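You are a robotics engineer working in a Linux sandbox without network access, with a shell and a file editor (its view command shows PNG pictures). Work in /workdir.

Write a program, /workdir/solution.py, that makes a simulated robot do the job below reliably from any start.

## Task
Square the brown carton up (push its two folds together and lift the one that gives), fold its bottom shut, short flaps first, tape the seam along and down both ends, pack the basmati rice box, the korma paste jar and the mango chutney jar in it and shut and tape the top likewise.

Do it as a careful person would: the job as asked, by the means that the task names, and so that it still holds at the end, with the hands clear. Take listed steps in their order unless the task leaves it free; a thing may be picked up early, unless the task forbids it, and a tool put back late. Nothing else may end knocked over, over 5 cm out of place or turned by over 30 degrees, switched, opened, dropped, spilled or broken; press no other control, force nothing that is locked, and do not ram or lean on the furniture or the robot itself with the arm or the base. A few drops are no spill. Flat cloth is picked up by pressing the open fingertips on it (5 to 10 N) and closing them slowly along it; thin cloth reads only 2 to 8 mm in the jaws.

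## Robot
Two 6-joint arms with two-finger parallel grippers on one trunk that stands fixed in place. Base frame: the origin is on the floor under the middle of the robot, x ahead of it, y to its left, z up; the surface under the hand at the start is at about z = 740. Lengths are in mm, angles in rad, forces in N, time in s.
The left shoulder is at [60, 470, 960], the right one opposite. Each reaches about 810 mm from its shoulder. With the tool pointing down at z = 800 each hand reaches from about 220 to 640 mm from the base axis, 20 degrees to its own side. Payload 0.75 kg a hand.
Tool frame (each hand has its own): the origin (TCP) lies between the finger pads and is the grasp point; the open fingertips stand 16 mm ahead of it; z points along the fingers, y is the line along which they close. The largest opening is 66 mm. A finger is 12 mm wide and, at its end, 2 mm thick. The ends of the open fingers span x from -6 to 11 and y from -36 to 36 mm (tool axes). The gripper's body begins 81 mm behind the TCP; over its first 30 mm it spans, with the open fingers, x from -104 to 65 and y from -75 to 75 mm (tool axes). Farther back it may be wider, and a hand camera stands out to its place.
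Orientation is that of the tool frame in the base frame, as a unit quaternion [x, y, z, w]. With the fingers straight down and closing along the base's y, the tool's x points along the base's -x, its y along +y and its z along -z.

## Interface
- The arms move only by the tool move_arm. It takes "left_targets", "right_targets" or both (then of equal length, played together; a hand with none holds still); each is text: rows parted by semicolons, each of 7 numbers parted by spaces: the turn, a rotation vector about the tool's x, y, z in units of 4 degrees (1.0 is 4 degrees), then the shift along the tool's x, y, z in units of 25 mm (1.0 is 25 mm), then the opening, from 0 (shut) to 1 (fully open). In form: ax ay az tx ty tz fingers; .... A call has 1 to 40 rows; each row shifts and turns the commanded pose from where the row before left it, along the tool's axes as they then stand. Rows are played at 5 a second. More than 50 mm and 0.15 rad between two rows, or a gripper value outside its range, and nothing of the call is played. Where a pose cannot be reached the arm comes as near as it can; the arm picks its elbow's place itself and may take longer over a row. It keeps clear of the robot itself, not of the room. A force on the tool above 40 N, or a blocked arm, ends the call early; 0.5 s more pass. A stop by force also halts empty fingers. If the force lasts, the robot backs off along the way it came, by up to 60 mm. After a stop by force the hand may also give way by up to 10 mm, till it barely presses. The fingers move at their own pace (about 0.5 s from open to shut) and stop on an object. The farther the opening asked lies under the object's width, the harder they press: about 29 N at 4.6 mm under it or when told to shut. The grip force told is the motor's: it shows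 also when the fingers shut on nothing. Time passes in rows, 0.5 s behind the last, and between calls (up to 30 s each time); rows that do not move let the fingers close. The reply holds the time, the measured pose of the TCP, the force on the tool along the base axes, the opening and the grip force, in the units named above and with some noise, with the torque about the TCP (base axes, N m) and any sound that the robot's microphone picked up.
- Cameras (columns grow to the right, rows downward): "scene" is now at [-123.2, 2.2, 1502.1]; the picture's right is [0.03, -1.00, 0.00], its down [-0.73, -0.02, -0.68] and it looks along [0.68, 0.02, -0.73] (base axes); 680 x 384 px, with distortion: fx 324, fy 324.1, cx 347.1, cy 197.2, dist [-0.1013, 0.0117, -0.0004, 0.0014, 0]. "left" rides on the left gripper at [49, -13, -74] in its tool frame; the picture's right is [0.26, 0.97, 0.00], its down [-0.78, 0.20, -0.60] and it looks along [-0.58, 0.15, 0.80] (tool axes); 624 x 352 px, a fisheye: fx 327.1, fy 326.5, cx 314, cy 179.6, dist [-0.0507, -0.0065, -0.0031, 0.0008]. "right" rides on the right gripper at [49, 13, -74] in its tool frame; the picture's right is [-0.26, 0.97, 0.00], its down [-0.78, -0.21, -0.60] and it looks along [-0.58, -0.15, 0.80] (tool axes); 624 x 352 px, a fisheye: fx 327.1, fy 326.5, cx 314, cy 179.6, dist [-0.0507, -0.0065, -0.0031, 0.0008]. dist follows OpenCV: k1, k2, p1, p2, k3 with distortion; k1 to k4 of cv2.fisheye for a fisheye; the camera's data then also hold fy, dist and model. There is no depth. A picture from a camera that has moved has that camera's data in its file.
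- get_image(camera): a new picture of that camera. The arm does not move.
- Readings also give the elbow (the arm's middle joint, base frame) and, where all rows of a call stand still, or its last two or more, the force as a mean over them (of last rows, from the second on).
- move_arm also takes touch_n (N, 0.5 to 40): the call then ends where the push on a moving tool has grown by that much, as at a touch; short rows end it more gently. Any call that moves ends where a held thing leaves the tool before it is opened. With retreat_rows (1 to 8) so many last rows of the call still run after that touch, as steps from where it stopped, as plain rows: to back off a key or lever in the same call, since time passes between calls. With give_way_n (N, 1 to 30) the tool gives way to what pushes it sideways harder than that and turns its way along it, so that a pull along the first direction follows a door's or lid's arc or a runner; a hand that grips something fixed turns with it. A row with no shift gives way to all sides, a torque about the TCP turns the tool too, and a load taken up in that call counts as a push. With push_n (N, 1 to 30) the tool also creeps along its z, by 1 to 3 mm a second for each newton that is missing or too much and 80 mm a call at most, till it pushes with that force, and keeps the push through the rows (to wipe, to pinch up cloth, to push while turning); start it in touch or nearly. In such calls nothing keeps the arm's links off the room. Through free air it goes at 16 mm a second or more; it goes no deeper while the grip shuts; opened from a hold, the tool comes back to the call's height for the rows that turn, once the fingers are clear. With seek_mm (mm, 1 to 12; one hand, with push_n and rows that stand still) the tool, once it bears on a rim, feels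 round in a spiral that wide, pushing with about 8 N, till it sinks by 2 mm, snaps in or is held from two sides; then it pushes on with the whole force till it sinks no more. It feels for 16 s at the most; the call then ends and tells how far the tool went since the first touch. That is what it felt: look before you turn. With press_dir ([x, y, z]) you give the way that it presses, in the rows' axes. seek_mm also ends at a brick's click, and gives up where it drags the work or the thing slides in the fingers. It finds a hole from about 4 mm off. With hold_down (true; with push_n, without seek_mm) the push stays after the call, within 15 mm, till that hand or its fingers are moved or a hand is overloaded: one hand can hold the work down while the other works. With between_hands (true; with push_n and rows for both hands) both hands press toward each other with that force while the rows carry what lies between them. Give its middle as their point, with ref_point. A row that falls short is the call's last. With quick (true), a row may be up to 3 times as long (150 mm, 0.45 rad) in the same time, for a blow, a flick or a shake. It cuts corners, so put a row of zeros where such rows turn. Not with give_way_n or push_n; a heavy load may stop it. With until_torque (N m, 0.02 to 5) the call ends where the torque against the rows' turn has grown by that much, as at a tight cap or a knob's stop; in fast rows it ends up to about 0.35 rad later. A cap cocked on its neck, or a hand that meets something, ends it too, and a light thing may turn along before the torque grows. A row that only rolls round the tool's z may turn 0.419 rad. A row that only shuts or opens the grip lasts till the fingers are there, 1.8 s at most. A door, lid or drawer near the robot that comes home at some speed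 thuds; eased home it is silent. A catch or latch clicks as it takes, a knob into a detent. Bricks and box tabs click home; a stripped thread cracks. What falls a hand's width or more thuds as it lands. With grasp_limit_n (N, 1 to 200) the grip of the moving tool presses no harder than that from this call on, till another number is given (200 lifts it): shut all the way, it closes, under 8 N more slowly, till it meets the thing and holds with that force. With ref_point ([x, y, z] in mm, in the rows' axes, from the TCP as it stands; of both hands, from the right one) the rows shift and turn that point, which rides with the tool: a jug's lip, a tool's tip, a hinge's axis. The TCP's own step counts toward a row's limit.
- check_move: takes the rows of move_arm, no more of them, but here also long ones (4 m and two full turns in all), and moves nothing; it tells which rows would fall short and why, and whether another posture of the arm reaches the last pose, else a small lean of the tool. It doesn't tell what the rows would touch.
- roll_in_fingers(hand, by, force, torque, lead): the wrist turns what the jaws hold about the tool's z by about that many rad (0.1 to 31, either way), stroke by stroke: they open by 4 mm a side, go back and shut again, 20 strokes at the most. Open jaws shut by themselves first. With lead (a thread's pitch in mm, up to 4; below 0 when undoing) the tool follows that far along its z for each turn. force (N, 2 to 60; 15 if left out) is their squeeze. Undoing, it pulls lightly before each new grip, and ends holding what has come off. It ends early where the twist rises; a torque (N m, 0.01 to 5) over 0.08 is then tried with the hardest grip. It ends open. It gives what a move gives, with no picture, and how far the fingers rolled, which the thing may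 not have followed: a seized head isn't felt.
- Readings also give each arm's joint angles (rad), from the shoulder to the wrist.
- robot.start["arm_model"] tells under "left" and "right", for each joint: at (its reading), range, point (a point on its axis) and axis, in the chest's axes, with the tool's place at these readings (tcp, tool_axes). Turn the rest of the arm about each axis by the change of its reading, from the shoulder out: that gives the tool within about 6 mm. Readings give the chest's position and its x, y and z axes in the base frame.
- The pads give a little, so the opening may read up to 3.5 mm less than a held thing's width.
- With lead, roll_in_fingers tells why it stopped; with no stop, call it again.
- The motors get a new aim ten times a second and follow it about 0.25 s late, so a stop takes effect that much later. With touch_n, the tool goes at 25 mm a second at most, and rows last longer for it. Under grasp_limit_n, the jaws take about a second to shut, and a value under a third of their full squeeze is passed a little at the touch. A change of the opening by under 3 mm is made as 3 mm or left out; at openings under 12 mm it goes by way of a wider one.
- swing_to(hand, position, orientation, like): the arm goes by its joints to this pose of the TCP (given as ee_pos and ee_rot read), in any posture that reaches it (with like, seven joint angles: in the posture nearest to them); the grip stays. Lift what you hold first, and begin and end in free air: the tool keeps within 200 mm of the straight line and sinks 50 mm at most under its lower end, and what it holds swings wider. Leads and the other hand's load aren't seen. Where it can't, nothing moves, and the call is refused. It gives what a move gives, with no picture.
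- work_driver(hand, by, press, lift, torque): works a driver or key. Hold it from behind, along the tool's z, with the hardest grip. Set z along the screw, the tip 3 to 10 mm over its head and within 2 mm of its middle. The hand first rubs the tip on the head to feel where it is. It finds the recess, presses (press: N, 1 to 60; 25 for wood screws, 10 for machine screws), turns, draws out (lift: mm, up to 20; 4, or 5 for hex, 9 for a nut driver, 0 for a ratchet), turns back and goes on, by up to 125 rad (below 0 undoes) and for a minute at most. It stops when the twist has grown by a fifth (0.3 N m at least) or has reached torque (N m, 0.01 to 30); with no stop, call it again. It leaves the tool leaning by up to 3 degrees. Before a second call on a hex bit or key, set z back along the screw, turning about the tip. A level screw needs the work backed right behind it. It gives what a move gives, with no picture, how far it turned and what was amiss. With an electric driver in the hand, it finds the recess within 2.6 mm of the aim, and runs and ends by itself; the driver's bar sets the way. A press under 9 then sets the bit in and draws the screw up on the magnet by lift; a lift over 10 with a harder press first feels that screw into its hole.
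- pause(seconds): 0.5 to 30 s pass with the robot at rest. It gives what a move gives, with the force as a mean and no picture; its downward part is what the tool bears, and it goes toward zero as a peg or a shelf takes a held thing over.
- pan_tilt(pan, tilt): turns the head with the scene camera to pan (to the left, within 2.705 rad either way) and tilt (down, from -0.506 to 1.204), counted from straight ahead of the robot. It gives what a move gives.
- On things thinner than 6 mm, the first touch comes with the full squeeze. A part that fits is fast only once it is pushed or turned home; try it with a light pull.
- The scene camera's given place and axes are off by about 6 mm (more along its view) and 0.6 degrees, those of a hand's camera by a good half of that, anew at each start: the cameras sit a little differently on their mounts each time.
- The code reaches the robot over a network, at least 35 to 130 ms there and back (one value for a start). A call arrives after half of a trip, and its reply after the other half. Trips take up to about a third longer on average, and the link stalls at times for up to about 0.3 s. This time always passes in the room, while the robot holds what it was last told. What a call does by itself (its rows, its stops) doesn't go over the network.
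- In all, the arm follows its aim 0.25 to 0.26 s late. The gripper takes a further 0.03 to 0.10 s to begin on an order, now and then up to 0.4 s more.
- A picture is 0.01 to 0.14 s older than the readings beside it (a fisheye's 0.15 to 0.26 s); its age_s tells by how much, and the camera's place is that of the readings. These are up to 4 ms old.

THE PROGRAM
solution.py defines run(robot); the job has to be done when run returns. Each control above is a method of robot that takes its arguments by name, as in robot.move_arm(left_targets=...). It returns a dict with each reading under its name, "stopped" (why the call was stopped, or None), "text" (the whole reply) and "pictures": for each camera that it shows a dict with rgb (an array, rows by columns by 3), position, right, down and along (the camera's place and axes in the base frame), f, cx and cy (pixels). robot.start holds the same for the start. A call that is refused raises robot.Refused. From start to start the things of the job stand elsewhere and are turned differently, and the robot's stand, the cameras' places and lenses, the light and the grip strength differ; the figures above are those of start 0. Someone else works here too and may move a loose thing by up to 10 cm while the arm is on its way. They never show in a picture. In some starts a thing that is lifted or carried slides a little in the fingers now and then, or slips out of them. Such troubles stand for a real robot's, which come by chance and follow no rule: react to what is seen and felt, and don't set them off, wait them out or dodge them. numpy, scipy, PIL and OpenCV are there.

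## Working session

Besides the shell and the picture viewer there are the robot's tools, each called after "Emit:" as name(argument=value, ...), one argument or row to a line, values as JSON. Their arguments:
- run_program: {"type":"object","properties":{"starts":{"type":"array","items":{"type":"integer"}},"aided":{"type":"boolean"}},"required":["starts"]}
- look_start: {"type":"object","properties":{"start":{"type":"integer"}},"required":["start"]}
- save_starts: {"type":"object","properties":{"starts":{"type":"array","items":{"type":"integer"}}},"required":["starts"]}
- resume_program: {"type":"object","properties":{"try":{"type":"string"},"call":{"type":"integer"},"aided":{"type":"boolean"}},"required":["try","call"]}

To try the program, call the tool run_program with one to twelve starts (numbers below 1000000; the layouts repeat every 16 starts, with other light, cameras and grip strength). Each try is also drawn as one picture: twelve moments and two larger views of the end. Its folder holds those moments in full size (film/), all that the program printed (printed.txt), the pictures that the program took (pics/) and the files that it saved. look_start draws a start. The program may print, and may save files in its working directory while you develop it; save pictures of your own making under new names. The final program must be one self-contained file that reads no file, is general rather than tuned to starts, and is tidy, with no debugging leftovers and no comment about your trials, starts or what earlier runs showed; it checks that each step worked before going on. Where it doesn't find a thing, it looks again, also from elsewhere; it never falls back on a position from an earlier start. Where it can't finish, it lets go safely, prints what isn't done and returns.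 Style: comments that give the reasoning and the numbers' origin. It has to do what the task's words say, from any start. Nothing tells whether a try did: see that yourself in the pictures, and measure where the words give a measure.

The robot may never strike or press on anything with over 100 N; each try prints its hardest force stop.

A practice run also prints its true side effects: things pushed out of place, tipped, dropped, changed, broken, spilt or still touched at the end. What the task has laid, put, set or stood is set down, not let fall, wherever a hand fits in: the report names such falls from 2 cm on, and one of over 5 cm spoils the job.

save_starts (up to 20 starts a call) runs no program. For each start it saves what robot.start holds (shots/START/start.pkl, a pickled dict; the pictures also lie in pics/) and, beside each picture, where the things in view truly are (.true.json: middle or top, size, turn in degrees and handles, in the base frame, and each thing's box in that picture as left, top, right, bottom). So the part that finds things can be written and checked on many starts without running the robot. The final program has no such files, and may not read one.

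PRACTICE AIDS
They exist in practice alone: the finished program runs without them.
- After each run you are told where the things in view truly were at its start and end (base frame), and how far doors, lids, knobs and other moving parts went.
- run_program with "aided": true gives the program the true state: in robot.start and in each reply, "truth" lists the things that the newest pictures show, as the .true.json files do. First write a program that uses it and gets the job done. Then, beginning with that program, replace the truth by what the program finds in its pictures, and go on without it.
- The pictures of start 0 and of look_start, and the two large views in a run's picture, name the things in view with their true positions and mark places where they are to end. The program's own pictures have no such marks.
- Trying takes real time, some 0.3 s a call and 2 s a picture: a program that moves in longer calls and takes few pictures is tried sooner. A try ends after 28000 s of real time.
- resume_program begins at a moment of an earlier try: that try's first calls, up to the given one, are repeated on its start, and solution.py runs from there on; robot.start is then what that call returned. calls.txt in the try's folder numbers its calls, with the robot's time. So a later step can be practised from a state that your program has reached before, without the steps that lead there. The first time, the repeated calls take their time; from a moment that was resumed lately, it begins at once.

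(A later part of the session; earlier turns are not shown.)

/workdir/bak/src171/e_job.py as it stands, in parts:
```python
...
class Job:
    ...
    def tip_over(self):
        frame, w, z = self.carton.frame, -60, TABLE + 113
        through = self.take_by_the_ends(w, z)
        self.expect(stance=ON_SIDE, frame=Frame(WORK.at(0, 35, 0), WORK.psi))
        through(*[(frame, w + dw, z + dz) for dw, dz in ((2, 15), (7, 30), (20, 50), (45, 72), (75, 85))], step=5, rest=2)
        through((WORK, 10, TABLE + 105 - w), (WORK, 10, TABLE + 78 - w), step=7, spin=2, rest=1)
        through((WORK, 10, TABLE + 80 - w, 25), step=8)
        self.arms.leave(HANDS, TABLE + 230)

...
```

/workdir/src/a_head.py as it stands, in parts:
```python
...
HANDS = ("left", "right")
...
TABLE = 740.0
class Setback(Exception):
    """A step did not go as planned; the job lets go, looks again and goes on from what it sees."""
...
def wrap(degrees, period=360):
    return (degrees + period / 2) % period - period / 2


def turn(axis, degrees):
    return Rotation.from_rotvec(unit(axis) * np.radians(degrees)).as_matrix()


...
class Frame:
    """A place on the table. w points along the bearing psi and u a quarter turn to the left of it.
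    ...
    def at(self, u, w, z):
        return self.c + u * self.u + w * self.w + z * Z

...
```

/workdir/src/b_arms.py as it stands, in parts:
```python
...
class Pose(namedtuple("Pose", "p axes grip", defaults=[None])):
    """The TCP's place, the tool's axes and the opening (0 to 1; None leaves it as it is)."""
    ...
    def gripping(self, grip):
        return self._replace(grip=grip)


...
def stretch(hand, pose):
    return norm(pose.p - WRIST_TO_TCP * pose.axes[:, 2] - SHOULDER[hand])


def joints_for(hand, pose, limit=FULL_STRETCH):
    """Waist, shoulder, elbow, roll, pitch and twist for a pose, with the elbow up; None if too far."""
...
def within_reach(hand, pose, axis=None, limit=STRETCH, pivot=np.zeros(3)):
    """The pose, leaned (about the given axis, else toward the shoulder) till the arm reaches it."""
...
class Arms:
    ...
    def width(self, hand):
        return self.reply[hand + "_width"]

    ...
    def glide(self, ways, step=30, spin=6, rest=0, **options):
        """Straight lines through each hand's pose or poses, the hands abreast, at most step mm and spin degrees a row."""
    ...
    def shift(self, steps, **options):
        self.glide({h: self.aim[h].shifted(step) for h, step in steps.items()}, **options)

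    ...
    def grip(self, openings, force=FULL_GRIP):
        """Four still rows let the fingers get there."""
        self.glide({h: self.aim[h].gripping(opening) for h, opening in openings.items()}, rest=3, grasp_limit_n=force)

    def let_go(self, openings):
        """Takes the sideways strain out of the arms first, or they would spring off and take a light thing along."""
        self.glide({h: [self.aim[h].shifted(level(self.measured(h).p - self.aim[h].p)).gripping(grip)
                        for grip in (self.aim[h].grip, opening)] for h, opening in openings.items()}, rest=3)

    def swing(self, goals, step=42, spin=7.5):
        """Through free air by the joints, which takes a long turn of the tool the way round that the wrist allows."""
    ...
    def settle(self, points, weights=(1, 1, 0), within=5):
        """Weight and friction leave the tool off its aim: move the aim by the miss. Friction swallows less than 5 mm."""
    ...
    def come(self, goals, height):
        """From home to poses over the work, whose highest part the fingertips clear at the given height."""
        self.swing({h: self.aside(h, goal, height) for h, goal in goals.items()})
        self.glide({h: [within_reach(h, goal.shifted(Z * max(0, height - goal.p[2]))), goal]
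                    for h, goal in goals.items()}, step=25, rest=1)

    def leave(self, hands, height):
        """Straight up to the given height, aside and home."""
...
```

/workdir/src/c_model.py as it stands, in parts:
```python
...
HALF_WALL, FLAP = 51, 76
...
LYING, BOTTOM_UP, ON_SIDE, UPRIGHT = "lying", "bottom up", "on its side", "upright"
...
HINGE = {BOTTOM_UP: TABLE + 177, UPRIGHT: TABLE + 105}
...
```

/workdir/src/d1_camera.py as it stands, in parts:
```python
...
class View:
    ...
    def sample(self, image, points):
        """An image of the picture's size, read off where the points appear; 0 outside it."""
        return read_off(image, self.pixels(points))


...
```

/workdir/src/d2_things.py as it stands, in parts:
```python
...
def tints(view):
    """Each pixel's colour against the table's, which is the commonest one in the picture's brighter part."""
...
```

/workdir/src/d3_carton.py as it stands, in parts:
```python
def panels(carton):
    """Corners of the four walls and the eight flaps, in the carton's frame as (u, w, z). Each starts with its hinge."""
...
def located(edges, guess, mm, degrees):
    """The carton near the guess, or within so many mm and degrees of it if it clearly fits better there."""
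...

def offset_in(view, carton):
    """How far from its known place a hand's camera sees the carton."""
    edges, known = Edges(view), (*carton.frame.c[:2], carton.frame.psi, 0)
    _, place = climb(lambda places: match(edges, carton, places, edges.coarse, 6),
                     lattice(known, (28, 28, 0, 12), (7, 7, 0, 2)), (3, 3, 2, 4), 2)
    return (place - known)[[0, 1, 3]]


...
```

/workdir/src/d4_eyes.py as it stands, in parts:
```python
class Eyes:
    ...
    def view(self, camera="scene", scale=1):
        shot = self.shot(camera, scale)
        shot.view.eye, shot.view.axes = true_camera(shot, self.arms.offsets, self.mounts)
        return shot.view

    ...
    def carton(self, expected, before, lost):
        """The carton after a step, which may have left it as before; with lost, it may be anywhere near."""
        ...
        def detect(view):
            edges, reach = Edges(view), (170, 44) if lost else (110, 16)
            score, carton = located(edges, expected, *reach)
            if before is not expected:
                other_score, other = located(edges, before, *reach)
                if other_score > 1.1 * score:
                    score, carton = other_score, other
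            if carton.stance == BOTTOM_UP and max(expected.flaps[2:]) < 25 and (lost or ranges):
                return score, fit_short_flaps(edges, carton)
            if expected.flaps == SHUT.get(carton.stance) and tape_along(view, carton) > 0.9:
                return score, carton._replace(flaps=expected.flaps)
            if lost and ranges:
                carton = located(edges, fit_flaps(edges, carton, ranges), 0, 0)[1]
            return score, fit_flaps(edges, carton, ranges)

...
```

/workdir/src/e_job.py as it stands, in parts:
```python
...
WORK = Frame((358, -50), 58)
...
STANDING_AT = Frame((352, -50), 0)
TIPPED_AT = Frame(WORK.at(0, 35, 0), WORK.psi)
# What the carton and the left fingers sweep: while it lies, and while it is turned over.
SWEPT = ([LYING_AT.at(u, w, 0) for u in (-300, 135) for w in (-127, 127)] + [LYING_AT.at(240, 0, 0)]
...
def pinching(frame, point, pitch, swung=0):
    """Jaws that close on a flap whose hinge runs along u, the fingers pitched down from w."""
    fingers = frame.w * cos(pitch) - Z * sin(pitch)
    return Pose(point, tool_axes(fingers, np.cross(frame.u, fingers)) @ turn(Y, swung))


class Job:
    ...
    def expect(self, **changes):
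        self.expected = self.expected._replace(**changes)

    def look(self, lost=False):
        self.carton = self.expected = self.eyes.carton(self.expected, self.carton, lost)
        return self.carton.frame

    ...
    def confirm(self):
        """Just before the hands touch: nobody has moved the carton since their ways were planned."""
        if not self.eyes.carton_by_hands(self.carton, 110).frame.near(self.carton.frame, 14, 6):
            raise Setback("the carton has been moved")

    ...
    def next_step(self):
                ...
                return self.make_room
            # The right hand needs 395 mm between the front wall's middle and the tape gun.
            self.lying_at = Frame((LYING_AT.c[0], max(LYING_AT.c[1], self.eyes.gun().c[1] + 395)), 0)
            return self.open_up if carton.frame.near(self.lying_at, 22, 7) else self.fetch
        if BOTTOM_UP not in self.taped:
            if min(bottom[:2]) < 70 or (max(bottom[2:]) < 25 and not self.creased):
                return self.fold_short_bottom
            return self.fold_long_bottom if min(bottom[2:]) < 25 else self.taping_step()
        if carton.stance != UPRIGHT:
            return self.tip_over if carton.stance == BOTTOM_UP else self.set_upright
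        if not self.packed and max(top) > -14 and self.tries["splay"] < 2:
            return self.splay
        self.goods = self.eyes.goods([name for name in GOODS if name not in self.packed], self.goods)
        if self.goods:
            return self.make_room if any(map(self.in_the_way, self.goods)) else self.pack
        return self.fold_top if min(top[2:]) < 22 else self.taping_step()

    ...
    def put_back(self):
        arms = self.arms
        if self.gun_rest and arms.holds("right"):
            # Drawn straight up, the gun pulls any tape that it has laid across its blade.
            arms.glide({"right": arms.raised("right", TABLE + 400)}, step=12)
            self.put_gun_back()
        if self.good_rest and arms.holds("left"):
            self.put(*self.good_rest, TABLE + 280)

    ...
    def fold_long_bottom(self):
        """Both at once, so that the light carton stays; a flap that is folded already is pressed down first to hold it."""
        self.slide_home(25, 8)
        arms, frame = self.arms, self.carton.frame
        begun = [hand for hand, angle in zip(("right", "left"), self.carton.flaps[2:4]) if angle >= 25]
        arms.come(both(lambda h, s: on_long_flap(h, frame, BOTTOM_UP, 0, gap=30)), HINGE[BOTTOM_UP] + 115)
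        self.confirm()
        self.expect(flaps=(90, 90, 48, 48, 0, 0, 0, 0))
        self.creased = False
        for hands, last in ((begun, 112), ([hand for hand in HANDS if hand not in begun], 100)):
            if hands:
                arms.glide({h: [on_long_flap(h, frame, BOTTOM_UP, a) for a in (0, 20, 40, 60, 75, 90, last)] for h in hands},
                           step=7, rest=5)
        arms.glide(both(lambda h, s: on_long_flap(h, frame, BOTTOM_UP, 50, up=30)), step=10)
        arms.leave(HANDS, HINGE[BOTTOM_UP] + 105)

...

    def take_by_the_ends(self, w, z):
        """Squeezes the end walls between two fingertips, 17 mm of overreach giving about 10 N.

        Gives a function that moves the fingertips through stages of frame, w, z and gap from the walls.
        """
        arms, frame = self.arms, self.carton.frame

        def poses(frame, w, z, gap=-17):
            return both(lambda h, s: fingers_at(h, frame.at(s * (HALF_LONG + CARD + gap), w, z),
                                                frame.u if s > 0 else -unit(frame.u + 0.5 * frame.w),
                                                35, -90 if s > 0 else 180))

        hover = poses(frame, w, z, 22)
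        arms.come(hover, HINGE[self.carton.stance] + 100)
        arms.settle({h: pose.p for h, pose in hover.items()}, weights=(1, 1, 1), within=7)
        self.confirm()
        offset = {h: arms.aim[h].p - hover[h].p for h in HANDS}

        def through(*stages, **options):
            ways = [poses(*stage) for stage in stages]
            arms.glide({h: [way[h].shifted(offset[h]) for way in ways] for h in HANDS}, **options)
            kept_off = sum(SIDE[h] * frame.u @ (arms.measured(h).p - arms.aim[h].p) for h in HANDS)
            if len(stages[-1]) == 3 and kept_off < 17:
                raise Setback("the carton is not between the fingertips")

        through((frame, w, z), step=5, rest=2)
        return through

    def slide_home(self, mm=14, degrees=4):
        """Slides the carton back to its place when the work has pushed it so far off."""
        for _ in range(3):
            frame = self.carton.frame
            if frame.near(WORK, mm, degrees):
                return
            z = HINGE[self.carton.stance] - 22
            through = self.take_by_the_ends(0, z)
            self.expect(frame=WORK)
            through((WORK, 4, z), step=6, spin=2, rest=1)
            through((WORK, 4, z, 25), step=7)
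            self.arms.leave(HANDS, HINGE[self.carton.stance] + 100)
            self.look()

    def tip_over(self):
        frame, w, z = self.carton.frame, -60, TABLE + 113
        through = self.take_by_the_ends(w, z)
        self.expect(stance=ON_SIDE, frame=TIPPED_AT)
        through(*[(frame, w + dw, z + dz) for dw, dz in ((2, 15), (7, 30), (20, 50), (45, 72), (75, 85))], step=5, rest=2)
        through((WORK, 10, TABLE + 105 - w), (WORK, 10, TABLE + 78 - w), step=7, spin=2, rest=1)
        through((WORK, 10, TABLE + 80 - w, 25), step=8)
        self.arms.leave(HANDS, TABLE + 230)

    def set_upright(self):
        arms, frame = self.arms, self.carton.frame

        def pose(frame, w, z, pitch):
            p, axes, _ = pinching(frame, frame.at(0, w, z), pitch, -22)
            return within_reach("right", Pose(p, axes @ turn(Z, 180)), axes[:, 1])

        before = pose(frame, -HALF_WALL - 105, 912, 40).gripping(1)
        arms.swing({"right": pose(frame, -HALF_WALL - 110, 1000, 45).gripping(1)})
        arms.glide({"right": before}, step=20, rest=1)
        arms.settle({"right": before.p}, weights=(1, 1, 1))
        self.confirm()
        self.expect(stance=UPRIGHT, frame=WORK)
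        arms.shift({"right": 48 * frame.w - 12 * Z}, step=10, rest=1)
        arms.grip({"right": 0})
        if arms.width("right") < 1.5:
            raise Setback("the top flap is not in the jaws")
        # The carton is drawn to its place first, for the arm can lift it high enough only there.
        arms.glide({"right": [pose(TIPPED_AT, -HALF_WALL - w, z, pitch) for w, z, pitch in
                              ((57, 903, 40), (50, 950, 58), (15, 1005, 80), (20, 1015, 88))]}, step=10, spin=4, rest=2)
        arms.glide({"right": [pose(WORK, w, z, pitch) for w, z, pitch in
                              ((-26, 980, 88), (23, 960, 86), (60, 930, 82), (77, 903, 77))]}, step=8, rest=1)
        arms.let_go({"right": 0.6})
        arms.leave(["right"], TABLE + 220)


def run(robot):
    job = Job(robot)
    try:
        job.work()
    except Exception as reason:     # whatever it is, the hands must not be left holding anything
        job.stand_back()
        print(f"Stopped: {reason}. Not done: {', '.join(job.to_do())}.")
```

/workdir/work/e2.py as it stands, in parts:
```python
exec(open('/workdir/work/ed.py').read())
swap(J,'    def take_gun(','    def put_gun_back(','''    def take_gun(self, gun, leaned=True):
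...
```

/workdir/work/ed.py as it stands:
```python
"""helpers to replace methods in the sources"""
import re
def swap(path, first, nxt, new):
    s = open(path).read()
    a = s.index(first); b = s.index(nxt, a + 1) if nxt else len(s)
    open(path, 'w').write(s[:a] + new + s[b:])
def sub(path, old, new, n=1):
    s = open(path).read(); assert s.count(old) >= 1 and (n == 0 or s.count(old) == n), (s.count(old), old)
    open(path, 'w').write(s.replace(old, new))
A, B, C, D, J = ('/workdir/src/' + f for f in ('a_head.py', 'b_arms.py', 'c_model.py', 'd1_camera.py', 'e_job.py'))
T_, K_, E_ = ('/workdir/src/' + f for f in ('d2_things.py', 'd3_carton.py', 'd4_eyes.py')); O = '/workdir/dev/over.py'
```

```bash
cd /workdir && sed -n 1,74p src/d3_carton.py; grep -n "def tints" -A12 src/d*.py; cat work/pk.py; ls work | tr '\n' ' '
```

```text
def panels(carton):
    """Corners of the four walls and the eight flaps, in the carton's frame as (u, w, z). Each starts with its hinge."""
    to_back, to_top, height = {LYING: (Z, Y, CARD + HALF_SHORT * sin(carton.shear)),
                               BOTTOM_UP: (Y, -Z, FLAP + HALF_WALL), ON_SIDE: (-Z, -Y, HALF_SHORT + CARD),
                               UPRIGHT: (-Y, Z, HALF_WALL + CARD / 2)}[carton.stance]
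    across = to_back * sin(carton.shear) - X * cos(carton.shear)
    to_left = X * sin(carton.shear) + to_back * cos(carton.shear)
    middle = (TABLE + height) * Z - (carton.stance == LYING) * HALF_SHORT * cos(carton.shear) * X
    sides = [(s * HALF_LONG * X, s * to_left, HALF_SHORT * across, HALF_WALL - SHORT_DROP) for s in (1, -1)]
    sides += [(s * HALF_SHORT * across, s * to_back, HALF_LONG * X, HALF_WALL) for s in (-1, 1)]

    def panel(start, half, length):
        return [start - half, start + half, start + half + length, start - half + length]

    walls = [panel(middle + at + CARD * out - HALF_WALL * to_top, half + CARD * unit(half) * sin(carton.shear),
                   2 * HALF_WALL * to_top) for at, out, half, _ in sides]
    flaps = [panel(middle + at + CARD * (1 - abs(sin(angle)) / 2) * out + end * hinge * to_top, half,
                   FLAP * (end * to_top * cos(angle) - out * sin(angle)))
             for (at, out, half, hinge), end, angle in zip(sides * 2, [-1] * 4 + [1] * 4, carton.flaps)]
    return np.array(walls + flaps)


def in_sight(carton, eye, points):
    """Which points in the carton's frame the eye sees: their line of sight passes through no panel, in its own axes."""
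    quads = panels(carton)
    own = np.stack([quads[:, 1] - quads[:, 0], quads[:, 3] - quads[:, 0]], 1)
    sizes = np.linalg.norm(own, axis=-1)
    own = own / sizes[..., None]
    own = np.concatenate([own, np.cross(own[:, :1], own[:, 1:])], 1)
    start = np.einsum("kij,nkj->nki", own, points[:, None] - quads[:, 0])
    sight = carton.frame.local(eye) - points
    sight = np.einsum("kij,nj->nki", own, sight / np.linalg.norm(sight, axis=1, keepdims=True))
    way = -start[..., 2] / (sight[..., 2] + 1e-9)
    hit = (start + way[..., None] * sight)[..., :2]
    return ~((way > 4) & (hit > 2).all(-1) & (hit < sizes - 2).all(-1)).any(1)


def outline(carton, eye, step=12):
    """Points on the carton's edges that the eye sees, in its frame, with their tangents and weights."""
    quads = panels(carton)
    lines = [(wall[i], wall[(i + 1) % 4], 1) for wall in quads[:2] for i in (1, 3)]
    for k, (flap, angle) in enumerate(zip(quads[4:], carton.flaps)):
        # A crease that is hardly bent hardly shows, and tape hides the edges of a shut long flap.
        lines.append((*quads[k % 4].reshape(2, 2, 3)[k // 4], np.clip(abs(angle) / 25, 0.1, 1)))
        if k % 4 < 2 or angle < 88:
            lines += [(flap[i], flap[(i + 1) % 4], 1) for i in (1, 2, 3)]
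    rows = []
    for a, b, weight in lines:
        count = round(norm(b - a) / step)
        t = (np.arange(count)[:, None] + 0.5) / count
        rows.append(np.hstack([a + t * (b - a), np.tile([*unit(b - a), weight], (count, 1))]))
    rows = np.vstack(rows)
    rows = rows[in_sight(carton, eye, rows[:, :3])]
    return rows[:, :3], rows[:, 3:6], rows[:, 6]


def match(edges, carton, places, field, step=12):
    """How well the carton fits the picture at each of some places."""
    points, tangents, weights = outline(carton, edges.view.eye, step)
    # A wide search tries 35000 places, which at one go would take gigabytes.
    return np.concatenate([edges.support(placed(points, some), turned(tangents, some), field) @ weights * step
                           for some in np.array_split(places, 1 + len(places) // 500)])


def around(frame, mm, degrees, counts):
    return lattice((*frame.c[:2], frame.psi, 0), (mm, mm, degrees, 0), (counts[0], *counts, 0))


def refined(edges, carton, shears):
    """The best fit near a rough one, by ever finer grids; gives its score, too."""
    for mm, field in ((10, edges.coarse), (5, edges.fine), (2.5, edges.fine), (1.2, edges.fine)):
        options = []
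src/d2_things.py:13:def tints(view):
src/d2_things.py-14-    """Each pixel's colour against the table's, which is the commonest one in the picture's brighter part."""
src/d2_things.py-15-    red, green, blue = np.moveaxis(np.log(blurred(view.rgb, 0.6) + 10), -1, 0)
src/d2_things.py-16-    tint = np.dstack([red - green, green - blue])
src/d2_things.py-17-    near = bright = tint[red >= np.percentile(red, 60)]
src/d2_things.py-18-    for _ in range(3):
src/d2_things.py-19-        misses = (abs(bright - np.median(near, 0)) / (0.1, 0.15)).max(-1)
src/d2_things.py-20-        near = bright[misses <= max(1, misses.min())]
src/d2_things.py-21-    return tint - np.median(near, 0)
src/d2_things.py-22-
src/d2_things.py-23-
src/d2_things.py-24-def coloured(tint, colour):
src/d2_things.py-25-    """1 where a picture has the colour, fading to 0 beyond the colour's spread."""
# pk.py out scale cols files... : montage of pickled pictures
import sys,pickle,numpy as np,cv2
out,sc,cols=sys.argv[1],float(sys.argv[2]),int(sys.argv[3]); ims=[]
for f in sys.argv[4:]:
    crop=None
    if ':' in f: f,c=f.split(':'); crop=list(map(int,c.split(',')))
    a=pickle.load(open(f,'rb'))[0]['rgb']
    if crop: a=a[crop[1]:crop[3],crop[0]:crop[2]]
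    a=cv2.resize(np.ascontiguousarray(a),None,fx=sc,fy=sc,interpolation=cv2.INTER_CUBIC); cv2.putText(a,f.replace('runs/','')[-24:],(2,12),0,.4,(255,255,0),1); ims.append(a)
h=max(a.shape[0] for a in ims); w=max(a.shape[1] for a in ims); rows=-(-len(ims)//cols)
M=np.zeros((h*rows,w*cols,3),np.uint8)
for i,a in enumerate(ims): M[i//cols*h:i//cols*h+a.shape[0],i%cols*w:i%cols*w+a.shape[1]]=a
cv2.imwrite(out,M[...,::-1])
a.png b.png ba_128_start47.pkl ba_128_start53.pkl ba_128_start54.pkl cal_128_start47.pkl cal_128_start53.pkl cal_128_start54.pkl chk.py cm.py crop.py dry.py dry2.py dry3.py dry4.py dry5.py e1.py e2.py ed.py ends.py gslips.py gunturn.py k1.py ks.py lay.py lay2.py lf.py m.png m2.png m3.png mont.py of.py once.py pk.py pp.py rice.pkl rin.py roll.pkl rs.py sf.py sheet.py slips.py sn.py sn2.py sn3.py sq.py sq2.py t.py tip.py tip2.py tip3.py tip4.py tip5.py u.py x_crease.py 
```

```bash
cd /workdir && python3 work/pk.py work/a.png 2 3 runs/174_start162/p/265s.pkl:270,130,490,330 runs/174_start162/p/273s.pkl:270,130,490,330 runs/174_start162/p/284s.pkl:270,130,490,330 runs/174_start162/p/318s.pkl:240,100,460,300 runs/171_start162/p/299s.pkl:240,100,460,300 runs/173_start162/p/310s.pkl:270,130,490,330
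```

```text
(no output)
```

View /workdir/work/a.png

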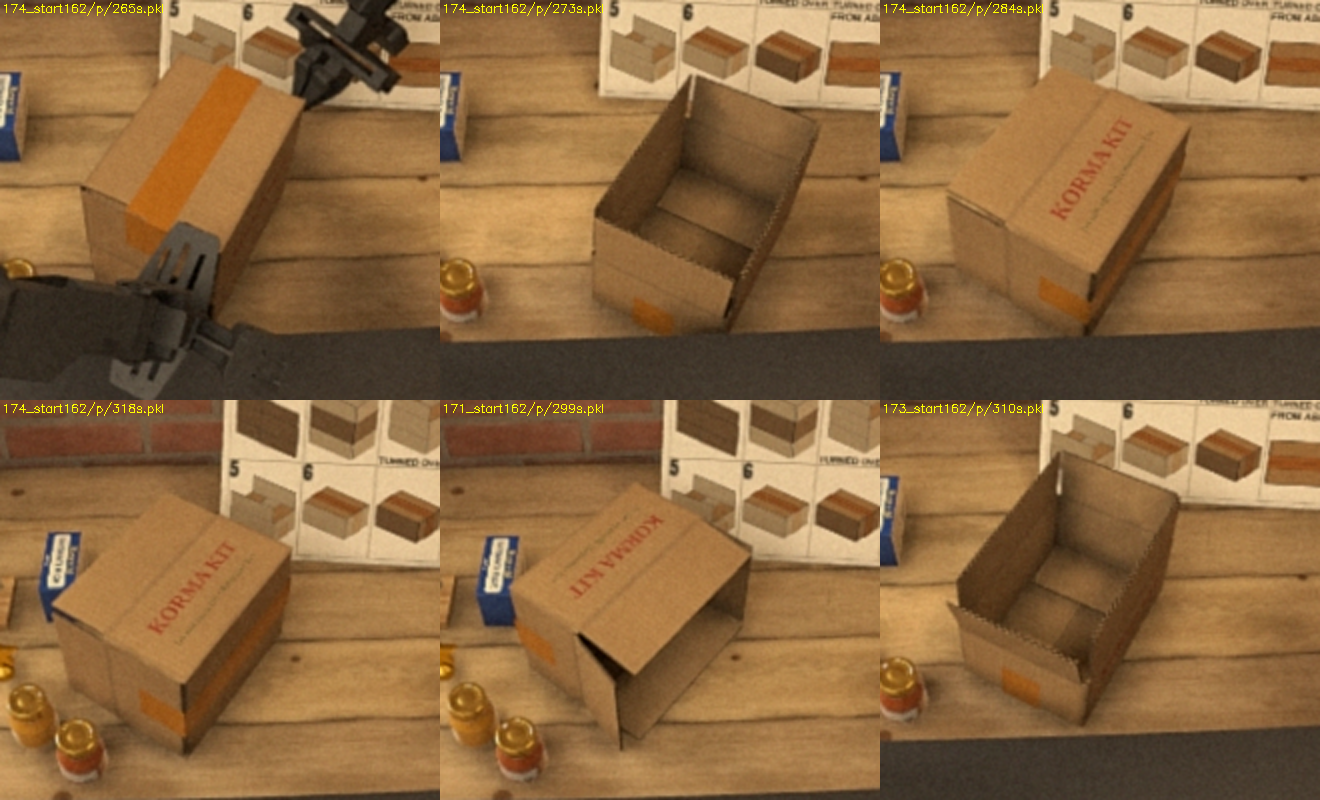

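```bash
cd /workdir && cat > /tmp/e.py <<'EOF'
exec(open('/workdir/work/ed.py').read())
sub(K_,'''def offset_in(view, carton):''','''def fit_stance(edges, carton):
    """The open carton has much the same outline on any of its four long faces, but the tape's end marks its bottom."""
    middle = Frame(carton.frame.at(0, -FLAP / 2 * (carton.stance == ON_SIDE), 0), wrap(carton.frame.psi - 45, 180) + 45)
    s, t = np.mgrid[0.42:0.58:5j, 0.12:0.32:5j].reshape(2, -1, 1)
    vivid, options = tints(edges.view).sum(-1), []
    for stance, side in ((BOTTOM_UP, 0), (ON_SIDE, 1), (UPRIGHT, 0), (ON_SIDE, -1)):
        frame = Frame(middle.at(0, side * FLAP / 2, 0), middle.psi + 180 * (side < 0))
        option = located(edges, carton._replace(stance=stance, frame=frame), 0, 0)[1]
        corner, beside, _, ahead = panels(option)[int(side < 0)]
        points = corner + s * (beside - corner) + t * (ahead - corner)
        options.append((edges.view.sample(vivid, option.frame.at(*points.T[..., None])).mean(), option))
    return max(options, key=lambda option: option[0])[1]


def offset_in(view, carton):''')
sub(E_,'''            if carton.stance == BOTTOM_UP and max(expected.flaps[2:]) < 25''','''            if lost and ON_SIDE in (expected.stance, before.stance):
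                return score, fit_stance(edges, carton)
            if carton.stance == BOTTOM_UP and max(expected.flaps[2:]) < 25''')
sub(J,'''        if carton.stance != UPRIGHT:
            return self.tip_over if carton.stance == BOTTOM_UP else self.set_upright
''','''        if carton.stance == BOTTOM_UP:
            return self.tip_over
        if carton.stance == ON_SIDE:
            return self.set_upright if carton.frame.w @ WORK.w > 0 else self.tip_back
''')
sub(J,'''    def take_by_the_ends(self, w, z):''','''    def take_by_the_ends(self, frame, w, z, high):''')
sub(J,'''        """
        arms, frame = self.arms, self.carton.frame

        def poses(frame, w, z, gap=-17):''','''        """
        arms = self.arms

        def poses(frame, w, z, gap=-17):''')
sub(J,'''        arms.come(hover, HINGE[self.carton.stance] + 100)
''','''        arms.come(hover, high)
''')
sub(J,'''            through = self.take_by_the_ends(0, z)
''','''            through = self.take_by_the_ends(frame, 0, z, z + 122)
''')
sub(J,'''            self.arms.leave(HANDS, HINGE[self.carton.stance] + 100)
            self.look()''','''            self.arms.leave(HANDS, z + 122)
            self.look()''')
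sub(J,'''        frame, w, z = self.carton.frame, -60, TABLE + 113
        through = self.take_by_the_ends(w, z)
''','''        """Lifted by two fingertips near its front wall, the carton swings that wall to the top."""
        frame, w, z = self.carton.frame, -60, TABLE + 113
        through = self.take_by_the_ends(frame, w, z, TABLE + 277)
''')
sub(J,'''    def set_upright(self):
''','''    def tip_back(self):
        """A carton that has slipped may lie with its opening away from the right hand; then it is lifted near its top."""
        frame, w, z = Frame(self.carton.frame.c, self.carton.frame.psi - 180), 36, TABLE + 66
        through = self.take_by_the_ends(frame, w, z, TABLE + 257)
        self.expect(stance=UPRIGHT, frame=WORK)
        through((frame, w - 10, z + 30), (frame, w - 30, z + 70), step=5, rest=2)
        through((WORK, 12, z + 70), (WORK, 12, z + 20), step=7, spin=2, rest=1)
        through((WORK, 12, z + 22, 25), step=8)
        self.arms.leave(HANDS, TABLE + 277)

    def set_upright(self):
''')
EOF
python3 /tmp/e.py && ./bld from=174_start162@283 last=16 patience=2; cat work/sf.py | head -30; grep -n "def wrap" -A4 src/a_head.py
```

```text
import re,sys,glob
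for d in sorted(sum((glob.glob(f'/workdir/runs/{r}_*') for r in sys.argv[1:]),[])):
    t=open(d+'/log.txt').read(); m=re.search(r'== \d+ fold_short_bottom.*?(?=\n== )',t,re.S)
    if not m: continue
    L=m.group(0).split('carton_by_hands')[-1].split('\n')[1:]
    out=[]
    for l in L[:11]:
        if '|' not in l or 'carton' in l: continue
        g=lambda k,df:(re.search(k+r'=(-?\d+)',l) or [0,df])[1]
        c=re.search(r'\((\d+),(-?\d+)\)',l); u=round((int(c[1])-358)*-.848+(int(c[2])+50)*.53) if c else '?'
        out.append(f"{u}:{g('lbf',0)}/{g('rbf',0)}/{g('lw',90)}")
    print(d.split('/')[-1].replace('_start','s'),' '.join(out[1:9]),'FAIL'*('!!' in m.group(0)))
68:def wrap(degrees, period=360):
69-    return (degrees + period / 2) % period - period / 2
70-
71-
72-def turn(axis, degrees):
```

Emit:
resume_program(
  try="174_start162",
  call=283,
  aided=true,
)

```text
start 162: the program ran to its end; ended at 676 s after 23 calls; force stops 0; side effects: none; picture: runs/175_start162/film.png
truly, at the start (base frame, mm): brown carton middle [401.0, -248.0, 742.0], turned -102.0 degrees; basmati rice box middle [400.0, 43.0, 773.0], turned 103.0 degrees; brown carton inside top [357.0, -239.0, 818.0], turned -102.0 degrees; korma paste jar middle [312.0, 194.0, 773.0], turned 125.0 degrees; mango chutney jar middle [545.0, 93.0, 773.0], turned -130.0 degrees; lid middle [312.0, 194.0, 802.0], turned 125.0 degrees; lid middle [545.0, 93.0, 802.0], turned -130.0 degrees; gold star middle [395.0, 245.0, 777.0], turned -90.0 degrees; brown carton left bottom flap middle [325.0, -196.0, 748.0], turned to 0.0 degrees (shut 90.0, open 0.0); brown carton left wall middle [408.0, -214.0, 748.0], turned to 2.0 degrees (shut 90.0, open 0.0); brown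 carton front bottom flap middle [314.0, -229.0, 742.0], turned to 0.0 degrees (shut 90.0, open 0.0); red candle middle [482.0, 273.0, 773.0], turned 90.0 degrees; brown carton left top flap middle [491.0, -232.0, 748.0], turned to 0.0 degrees (shut 90.0, open 0.0); wooden bead middle [330.0, 306.0, 752.0], turned 90.0 degrees; brown carton front top flap middle [487.0, -267.0, 742.0], turned to 0.0 degrees (shut 90.0, open 0.0); white candle middle [527.0, 273.0, 773.0], turned 90.0 degrees
truly, at the end (base frame, mm): brown carton middle [342.0, -70.0, 742.0], turned -34.0 degrees; basmati rice box middle [528.0, 178.0, 773.0], turned 180.0 degrees; brown carton inside top [317.0, -107.0, 818.0], turned -34.0 degrees; korma paste jar middle [312.0, 194.0, 773.0], turned 125.0 degrees; mango chutney jar middle [265.0, 134.0, 773.0], turned -155.0 degrees; wooden bead middle [330.0, 430.0, 752.0], turned 90.0 degrees; wooden bead middle [330.0, 368.0, 752.0], turned 90.0 degrees; wooden bead middle [392.0, 399.0, 752.0], turned 90.0 degrees; red candle middle [482.0, 408.0, 773.0], turned 90.0 degrees; wooden bead middle [392.0, 337.0, 752.0], turned 90.0 degrees; wooden bead middle [330.0, 306.0, 752.0], turned 90.0 degrees; white candle middle [482.0, 363.0, 773.0], turned 90.0 degrees; red tree stand middle [435.0, 610.0, 855.0], turned -90.0 degrees; red candle middle [527.0, 408.0, 773.0], turned 90.0 degrees; white candle middle [482.0, 318.0, 773.0], turned 90.0 degrees; red tape gun middle [461.0, -617.0, 769.0], turned 9.0 degrees
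truly, parts that move: brown carton left bottom flap turns from 90 (shut) to 0 (open) degrees: 0 at the start, 0 to 150 on the way, 90 at the end; brown carton left wall turns from 90 (shut) to 0 (open) degrees: 2 at the start, 2 to 135 on the way, 88.7 at the end; brown carton front bottom flap turns from 90 (shut) to 0 (open) degrees: 0 at the start, -0.8 to 90.4 on the way, 90.2 at the end; brown carton left top flap turns from 90 (shut) to 0 (open) degrees: 0 at the start, -0.5 to 0.8 on the way, 0.8 at the end; brown carton front top flap turns from 90 (shut) to 0 (open) degrees: 0 at the start, -2.3 to 9.7 on the way, 1 at the end; brown carton back bottom flap turns from 90 (shut) to 0 (open) degrees: 0 at the start, -3.4 to 90.4 on the way, 90.3 at the end; brown carton back wall turns from 90 (shut) to 0 (open) degrees: 178 at the start, 45 to 178 on the way, 91.3 at the end; brown carton back top flap turns from 90 (shut) to 0 (open) degrees: 0 at the start, -1 to 5.7 on the way, 0.6 at the end
```

```bash
cd /workdir && head -30 runs/175*/log.txt | sed 's/\[ \+/[/g; s/  \+/ /g' | cut -c1-180
```

```text
-- @283
 carton score 422.06
 [284] carton 1.5s: on its side [329.4 -88.4] psi -122.9 sh 90 flaps [90 90 90 90 0 0 0 0] | err [1.6 -0.5] -179.0 true lying sh 89 [90 91 90 90 1 2 1 0] tilt 0 EYE-OFF
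== 15 tip_back @283 t=617 real 509
 [285] l [190 126 995] e[1 3 -2] F[0 0 4] w0.0 | r [379 -212 991] e[-3 -3 -6] F[-8 -5 -2] w0.0 | (358,-108) 55 t13 lw=89
 [286] l [227 22 816] e[0 1 -3] F[0 -1 4] w0.0 | r [466 -142 814] e[-1 -2 -5] F[2 2 3] w0.0 | (358,-108) 55 t13 lw=89
 [287] carton_by_hands 0.2s: on its side [329.4 -88.4] psi -122.9 sh 90 flaps [90 90 90 90 0 0 0 0] | err [34.8 -0.6] -177.6 true lying sh 89 [90 91 90 90 1 2 1 0] tilt 13 EYE-OFF
 [288] l [242 1 813] e[-18 1 -7] F[-10 18 10] w0.0 | r [449 -142 801] e[14 -23 -18] F[19 3 -6] w0.0 | (357,-115) 56 t14 lw=89
 [289] l [227 -20 860] e[-17 6 -29] F[-6 3 -8] w0.0 | r [432 -161 874] e[14 -18 -15] F[17 2 -4] w0.0 | (356,-123) 50 t30 lw=89
 [290] l [261 15 833] e[-14 -1 -6] F[-6 2 5] w0.0 | r [471 -122 835] e[20 -24 -4] F[7 -4 3] w0.0 | (386,-91) 53 t21 lw=89
 [291] l [238 41 828] e[-1 3 -13] F[3 -10 -6] w0.0 | r [482 -123 833] e[-4 -2 -8] F[-13 -6 2] w0.0 | (374,-85) 56 t13 lw=89
 [292] l [197 138 1010] e[0 -2 -7] F[2 -8 0] w0.0 | r [402 -190 1005] e[1 0 -12] F[11 5 1] w0.0 | (379,-92) 52 t17 lw=89
 [293] l [299 470 1052] e[102 330 35] F[1 -1 -5] w0.0 | 
 [294] r [301 -469 1056] e[-100 -278 39] F[7 1 3] w0.0 | 
-- @294
 carton score 546.58
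 [295] carton 0.5s: on its side [344.9 -65.4] psi -121.1 sh 90 flaps [90 90 90 90 0 0 0 0] | err [1.6 0.7] -179.0 true lying sh 89 [90 91 90 90 1 2 1 0] tilt 0 EYE-OFF
== 16 tip_back @294 t=647 real 534
 [296] l [197 143 995] e[0 1 -2] F[0 0 5] w0.0 | r [397 -187 990] e[-3 -4 -7] F[-9 -4 -1] w0.0 | (379,-92) 52 t17 lw=89
 [297] l [238 42 817] e[-1 2 -2] F[-1 -2 4] w0.0 | r [483 -115 814] e[-1 -3 -5] F[2 1 3] w0.0 | (374,-85) 56 t13 lw=89
 [298] carton_by_hands 0.3s: on its side [344.3 -65.4] psi -121.1 sh 90 flaps [90 90 90 90 0 0 0 0] | err [35.4 -0. ] -177.3 true lying sh 89 [90 91 90 90 1 2 1 0] tilt 13 EYE-OFF
 [299] l [256 22 813] e[-17 2 -6] F[-8 16 8] w0.0 | r [466 -116 799] e[15 -24 -20] F[20 4 -7] w0.0 | (373,-92) 58 t13 lw=89
 [300] l [242 1 862] e[-15 7 -27] F[-5 2 -7] w0.0 | r [451 -137 871] e[15 -20 -18] F[18 3 -4] w0.0 | (371,-104) 52 t27 lw=89
 [301] l [261 16 833] e[-13 0 -6] F[-7 3 4] w0.0 | r [471 -123 835] e[20 -24 -4] F[4 -5 3] w0.0 | (380,-93) 52 t18 lw=89
 [302] l [238 41 827] e[-1 3 -14] F[2 -9 -6] w0.0 | r [482 -123 834] e[-4 -2 -7] F[-13 -7 2] w0.0 | (369,-89) 55 t13 lw=89
 [303] l [197 138 1010] e[0 -2 -7] F[2 -8 -1] w0.0 | r [402 -191 1006] e[0 0 -11] F[11 5 1] w0.0 | (374,-96) 50 t17 lw=89
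 [304] l [299 470 1052] e[102 330 35] F[1 0 -5] w0.0 | 
 [305] r [302 -469 1057] e[-99 -278 40] F[7 0 3] w0.0 | 
-- @305
 carton score 514.79
```

```bash
cd /workdir && cat > /tmp/t.py <<'EOF'
import glob
exec(''.join(open(f).read() for f in sorted(glob.glob('/workdir/src/*.py'))))
np.set_printoptions(precision=0,suppress=True)
for hand,half in (("right",0),("left",180)):
  W=Frame(WORK.c,WORK.psi+half)
  for swung in ((-22,) if hand=="right" else (-40,-22,22,40)):
    for flip in ((180,) if hand=="right" else (0,180)):
        out=[]
        for w,z,pitch in ((-126,1000,45),(-73,903,40),(-31,1005,80),(-36,1015,88),(77,903,77)):
            p,axes,_=pinching(W,W.at(0,w,z),pitch,swung); P=Pose(p,axes@turn(Z,flip))
            out.append(f"{stretch(hand,P):.0f}{joints_for(hand,P,1e9)[3:]}")
        print(hand,swung,flip,*out)
EOF
python3 /tmp/t.py
```

```text
right -22 180 326[58. 45. 22.] 323[ 90.  36. -15.] 516[24. 81. 72.] 540[22. 92. 77.] 573[25. 76. 72.]
left -40 0 429[-68.  30.  27.] 413[-108.   27.   64.] 499[ 18.  40. -43.] 511[ 25.  48. -43.] 524[ 29.  34. -63.]
left -40 180 429[ -68.   30. -153.] 413[-108.   27. -116.] 499[ 18.  40. 137.] 511[ 25.  48. 137.] 524[ 29.  34. 117.]
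left -22 0 485[-51.  54.  12.] 463[-70.  44.  29.] 553[  1.  66. -28.] 567[  9.  74. -29.] 568[  3.  57. -39.]
left -22 180 485[ -51.   54. -168.] 463[ -70.   44. -151.] 553[  1.  66. 152.] 567[  9.  74. 151.] 568[  3.  57. 141.]
left 22 0 627[-51. 121. -15.] 610[-53. 111.  -9.] 681[-20. 126. -28.] 692[-13. 130. -28.] 693[-23. 113. -32.]
left 22 180 627[-51. 121. 165.] 610[-53. 111. 171.] 681[-20. 126. 152.] 692[-13. 130. 152.] 693[-23. 113. 148.]
left 40 0 675[-56. 135. -17.] 664[-56. 126. -10.] 721[-30. 138. -32.] 730[-24. 142. -34.] 739[-33. 126. -34.]
left 40 180 675[-56. 135. 163.] 664[-56. 126. 170.] 721[-30. 138. 148.] 730[-24. 142. 146.] 739[-33. 126. 146.]
```

```bash
cd /workdir && cat > /tmp/e.py <<'EOF'
exec(open('/workdir/work/ed.py').read())
sub(J,'''        if carton.stance == BOTTOM_UP:
            return self.tip_over
        if carton.stance == ON_SIDE:
            return self.set_upright if carton.frame.w @ WORK.w > 0 else self.tip_back
''','''        if carton.stance != UPRIGHT:
            return self.tip_over if carton.stance == BOTTOM_UP else self.set_upright
''')
sub(J,'''    def take_by_the_ends(self, frame, w, z, high):''','''    def take_by_the_ends(self, w, z):''')
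sub(J,'''        """
        arms = self.arms

        def poses(frame, w, z, gap=-17):''','''        """
        arms, frame = self.arms, self.carton.frame

        def poses(frame, w, z, gap=-17):''')
sub(J,'''        arms.come(hover, high)
''','''        arms.come(hover, HINGE[self.carton.stance] + 100)
''')
sub(J,'''take_by_the_ends(frame, 0, z, z + 122)''','''take_by_the_ends(0, z)''')
sub(J,'''            self.arms.leave(HANDS, z + 122)
''','''            self.arms.leave(HANDS, HINGE[self.carton.stance] + 100)
''')
sub(J,'''take_by_the_ends(frame, w, z, TABLE + 277)''','''take_by_the_ends(w, z)''')
swap(J,'''    def tip_back(self):''','''

def run(robot):''','''    def set_upright(self):
        """The hand on the side of the opening, as a rule the right one, lifts the carton by its upper flap till it hangs."""
        arms, frame = self.arms, self.carton.frame
        hand, half_turn = ("right", 0) if frame.w @ WORK.w > 0 else ("left", 180)
        place = Frame(WORK.c, WORK.psi + half_turn)

        def pose(frame, w, z, pitch):
            p, axes, _ = pinching(frame, frame.at(0, w, z), pitch, -22)
            return within_reach(hand, Pose(p, axes @ turn(Z, 180 - half_turn)), axes[:, 1])

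        before = pose(frame, -HALF_WALL - 105, 912, 40).gripping(1)
        arms.swing({hand: pose(frame, -HALF_WALL - 110, 1000, 45).gripping(1)})
        arms.glide({hand: before}, step=20, rest=1)
        arms.settle({hand: before.p}, weights=(1, 1, 1))
        self.confirm()
        self.expect(stance=UPRIGHT, frame=WORK)
        arms.shift({hand: 48 * frame.w - 12 * Z}, step=10, rest=1)
        arms.grip({hand: 0})
        if arms.width(hand) < 1.5:
            raise Setback("the top flap is not in the jaws")
        # The carton is drawn to its place first, for the arm can lift it high enough only there.
        up = (-73, 903, 40), (-66, 950, 58), (-31, 1005, 80), (-36, 1015, 88)
        down = (-26, 980, 88), (23, 960, 86), (60, 930, 82), (77, 903, 77)
        arms.glide({hand: [pose(place, *stage) for stage in up]}, step=10, spin=4, rest=2)
        arms.glide({hand: [pose(place, *stage) for stage in down]}, step=8, rest=1)
        arms.let_go({hand: 0.6})
        arms.leave([hand], TABLE + 220)
''')
sub(J,'''TIPPED_AT = Frame(WORK.at(0, 35, 0), WORK.psi)
''','')
sub(J,'''frame=TIPPED_AT)''','''frame=Frame(WORK.at(0, 35, 0), WORK.psi))''')
EOF
python3 /tmp/e.py && tail -14 src/e_job.py && ./bld from=174_start162@283 last=15 patience=2; W=200 ./sl 164 20 21 174 | tail -26 | cut -c1-170; W=200 ./sl 167 4 4 174 | tail -16 | cut -c1-150
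```

```text
        down = (-26, 980, 88), (23, 960, 86), (60, 930, 82), (77, 903, 77)
        arms.glide({hand: [pose(place, *stage) for stage in up]}, step=10, spin=4, rest=2)
        arms.glide({hand: [pose(place, *stage) for stage in down]}, step=8, rest=1)
        arms.let_go({hand: 0.6})
        arms.leave([hand], TABLE + 220)


def run(robot):
    job = Job(robot)
    try:
        job.work()
    except Exception as reason:     # whatever it is, the hands must not be left holding anything
        job.stand_back()
        print(f"Stopped: {reason}. Not done: {', '.join(job.to_do())}.")
 >>[473] heard: thud
 >>[473] stopped in row 3 (right hand): the held thing left the tool; the commanded pose is now the measured one
 [473] r [369 -536 934] e[-1 2 137] F[1 2 -2] | est [-417 -315 78] true [-247 -312 -63]
tape: stopped in row 3 (right hand): the held thing left the tool; the commanded pose is now the measured one
!! [473] stopped in row 3 (right hand): the held thing left the tool; the commanded pose is now the measured one :: play:292 < glide:306 < put_gun_back:2018 < tape:2208
 [475] l [302 469 1056] e[2 -1 -4] F[-1 0 -2] w65.9 | (356,-57) 60 t1 
 [476] r [368 -537 1034] e[-1 0 -6] F[1 0 -5] | (356,-57) 60 t1 
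 [477] l [302 469 1056] e[2 -1 -4] F[8 0 2] w65.9 | 
 [478] r [298 -470 1055] e[-71 66 15] F[-4 -1 -4] | 
-- @478
 carton score 503.53
 [479] carton 1.1s: upright [357.9 -55. ] psi 60.5 sh 90 flaps [90 90 90 90 90 90 90 90] | err [-0.5 2.5] 0.6 true sh 88 [90 90 90 90 90 91 90 90] tilt 1
== 21 tidy_gun @478 t=1032 real 1256
 tape gun score 0.93
 [480] gun 0.3s: [330.6 -569.6] 101 err [-4.4 -0.6] 1
 [481] r [334 -696 962] e[-4 4 -5] F[-6 5 -2] w59.0 | (356,-57) 60 t1 
 [482] r [337 -699 825] e[-1 2 -2] F[1 -2 4] w59.0 | (356,-57) 60 t1 
tidy_gun: the tape gun is not under the hand
!! [483] the tape gun is not under the hand :: gun_under_hand:1203 < take_gun:2001 < turn_gun_over:2032 < tidy_gun:2054
 [485] l [302 469 1056] e[2 -1 -4] F[7 0 2] w65.9 | 
 [486] r [337 -700 1027] e[-1 1 -13] F[1 -1 -5] w59.0 | 
 [487] l [302 469 1056] e[2 -1 -4] F[8 0 2] w65.9 | 
 [488] r [302 -471 1056] e[-36 230 16] F[8 -1 3] w59.0 | 
-- @488
 carton score 522.48
 [489] carton 0.5s: upright [357.4 -54.7] psi 60.2 sh 90 flaps [90 90 90 90 90 90 90 90]
 [98] l [268 190 820] e[0 2 -1] F[2 -2 3] w47.4 | 
 [99] l [266 186 805] e[-2 -2 4] F[-4 2 14] w47.3 | 
 [100] l [265 184 803] e[-3 -4 6] F[-5 3 18] w47.2 | 
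 [101] l [265 183 802] e[-3 -5 8] F[-6 2 24] w47.0 | 
 [102] l [265 183 802] e[-3 -5 12] F[-6 5 34] w47.0 | 
 >>[103] stopped in row 2 (left hand): the force on the tool passed its limit at 52 N (the readings are from after the stop); the commanded pose is no
 [103] l [259 179 799] e[-6 -4 9] F[1 -4 -1] w54.6 | 
make_room: stopped in row 2 (left hand): the force on the tool passed its limit at 52 N (the readings are from after the stop); the commanded pose is 
!! [103] stopped in row 2 (left hand): the force on the tool passed its limit at 52 N (the readings are from after the stop); the commanded pose is no
 [105] l [261 183 1035] e[2 4 -5] F[0 0 -6] w58.1 | (395,-361) -90 
 [106] r [299 -470 1053] e[-1 0 -7] F[0 0 -1] w66.0 | (395,-361) -90 
 [107] l [301 469 1057] e[42 290 17] F[8 0 5] w58.1 | 
 [108] r [299 -470 1053] e[-1 0 -7] F[2 -1 -4] w66.0 | 
-- @108
 carton score 578.39
 [109] carton 0.7s: lying [399.5 -210.5] psi 0.1 sh 2 flaps [0 0 0 0 0 0 0 0]
```

Emit:
resume_program(
  try="174_start162",
  call=283,
  aided=true,
)

```text
start 162: the program ran to its end; ended at 643 s after 13 calls; force stops 0; side effects: none; picture: runs/176_start162/film.png
truly, at the start (base frame, mm): brown carton middle [401.0, -248.0, 742.0], turned -102.0 degrees; basmati rice box middle [400.0, 43.0, 773.0], turned 103.0 degrees; brown carton inside top [357.0, -239.0, 818.0], turned -102.0 degrees; korma paste jar middle [312.0, 194.0, 773.0], turned 125.0 degrees; mango chutney jar middle [545.0, 93.0, 773.0], turned -130.0 degrees; lid middle [312.0, 194.0, 802.0], turned 125.0 degrees; lid middle [545.0, 93.0, 802.0], turned -130.0 degrees; gold star middle [395.0, 245.0, 777.0], turned -90.0 degrees; brown carton left bottom flap middle [325.0, -196.0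, 748.0], turned to 0.0 degrees (shut 90.0, open 0.0); brown carton left wall middle [408.0, -214.0, 748.0], turned to 2.0 degrees (shut 90.0, open 0.0); brown carton front bottom flap middle [314.0, -229.0, 742.0], turned to 0.0 degrees (shut 90.0, open 0.0); red candle middle [482.0, 273.0, 773.0], turned 90.0 degrees; brown carton left top flap middle [491.0, -232.0, 748.0], turned to 0.0 degrees (shut 90.0, open 0.0); wooden bead middle [330.0, 306.0, 752.0], turned 90.0 degrees; brown carton front top flap middle [487.0, -267.0, 742.0], turned to 0.0 degrees (shut 90.0, open 0.0); white candle middle [527.0, 273.0, 773.0], turned 90.0 degrees
truly, at the end (base frame, mm): brown carton middle [400.0, 6.0, 792.0], turned -33.0 degrees; basmati rice box middle [528.0, 178.0, 773.0], turned 180.0 degrees; brown carton inside top [359.0, -58.0, 748.0], turned -33.0 degrees; korma paste jar middle [312.0, 194.0, 773.0], turned 125.0 degrees; mango chutney jar middle [265.0, 134.0, 773.0], turned -155.0 degrees; wooden bead middle [330.0, 430.0, 752.0], turned 90.0 degrees; wooden bead middle [330.0, 368.0, 752.0], turned 90.0 degrees; wooden bead middle [392.0, 399.0, 752.0], turned 90.0 degrees; red candle middle [482.0, 408.0, 773.0], turned 90.0 degrees; wooden bead middle [392.0, 337.0, 752.0], turned 90.0 degrees; wooden bead middle [330.0, 306.0, 752.0], turned 90.0 degrees; white candle middle [482.0, 363.0, 773.0], turned 90.0 degrees; red tree stand middle [435.0, 610.0, 855.0], turned -90.0 degrees; red candle middle [527.0, 408.0, 773.0], turned 90.0 degrees; white candle middle [482.0, 318.0, 773.0], turned 90.0 degrees; red tape gun middle [461.0, -617.0, 769.0], turned 9.0 degrees
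truly, parts that move: brown carton left bottom flap turns from 90 (shut) to 0 (open) degrees: 0 at the start, 0 to 90.4 on the way, 90 at the end; brown carton left wall turns from 90 (shut) to 0 (open) degrees: 2 at the start, 2 to 88.7 on the way, 88.7 at the end; brown carton front bottom flap turns from 90 (shut) to 0 (open) degrees: 0 at the start, 0 to 90.3 on the way, 90.2 at the end; brown carton left top flap turns from 90 (shut) to 0 (open) degrees: 0 at the start, 0 to 0.8 on the way, 0.8 at the end; brown carton front top flap turns from 90 (shut) to 0 (open) degrees: 0 at the start, 0 to 0.9 on the way, 0.8 at the end; brown carton back top flap turns from 90 (shut) to 0 (open) degrees: 0.1 at the start, -23.5 to 15.6 on the way, 3.2 at the end; brown carton back wall turns from 90 (shut) to 0 (open) degrees: 91.3 at the start, 91.3 to 91.3 on the way, 91.3 at the end; brown carton right top flap turns from 90 (shut) to 0 (open) degrees: 1.5 at the start, 1.4 to 1.5 on the way, 1.4 at the end
```

```bash
cd /workdir && head -30 runs/176*/log.txt | sed 's/\[ \+/[/g; s/  \+/ /g' | cut -c1-180
```

```text
-- @283
 carton score 454.02
 [284] carton 1.4s: on its side [329.9 -87.6] psi -123.9 sh 90 flaps [90 90 90 90 0 0 0 0] | err [1.6 0.4] -180.0 true lying sh 89 [90 91 90 90 1 2 1 0] tilt 0 EYE-OFF
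== 15 set_upright @283 t=617 real 3
 [285] l [414 48 989] e[-6 2 -11] F[-8 5 0] w65.6 | (355,-106) 57 t10 lw=89
 [286] l [414 42 907] e[-2 0 -5] F[0 0 4] w65.6 | (355,-106) 57 t10 lw=89
 [287] l [416 43 908] e[-4 1 -9] F[-9 6 0] w65.6 | (355,-106) 57 t10 lw=89
 [288] carton_by_hands 0.3s: on its side [329.8 -88.5] psi -123.0 sh 90 flaps [90 90 90 90 0 0 0 0] | err [30.9 1.5] 179.7 true lying sh 89 [90 91 90 90 1 2 1 0] tilt 10 EYE-OFF
 [289] l [389 6 896] e[-3 5 -9] F[-7 7 3] w65.6 | (352,-104) 56 t9 lw=89
 [290] l [394 3 907] e[2 1 2] F[-2 4 10] w15.2 | (352,-109) 55 t9 btf=-8 lw=89
 [291] l [376 -17 1004] e[-1 2 -11] F[-8 14 -6] w2.4 | (413,9) 50 t26 btf=-24 lw=89
 [292] l [320 -114 908] e[3 1 5] F[2 -5 12] w2.4 | (369,-71) 49 t3 btf=16 lw=89
 [293] l [318 -113 897] e[-2 1 -6] F[0 -2 3] w39.4 | (371,-69) 49 t1 btf=3 lw=89
 [294] l [274 -13 942] e[-2 1 -18] F[6 -12 0] w39.4 | (370,-72) 47 t1 btf=3 lw=89
 [295] l [302 470 1056] e[27 484 96] F[8 -1 2] w39.4 | 
-- @295
 carton score 667.26
 [296] carton 0.6s: upright [358.1 -55.6] psi 57.6 sh 90 flaps [90 90 90 90 0 0 0 0] | err [3.6 1.8] 0.3 true sh 89 [90 91 90 90 1 1 1 3] tilt 0
== enough @ 296
```

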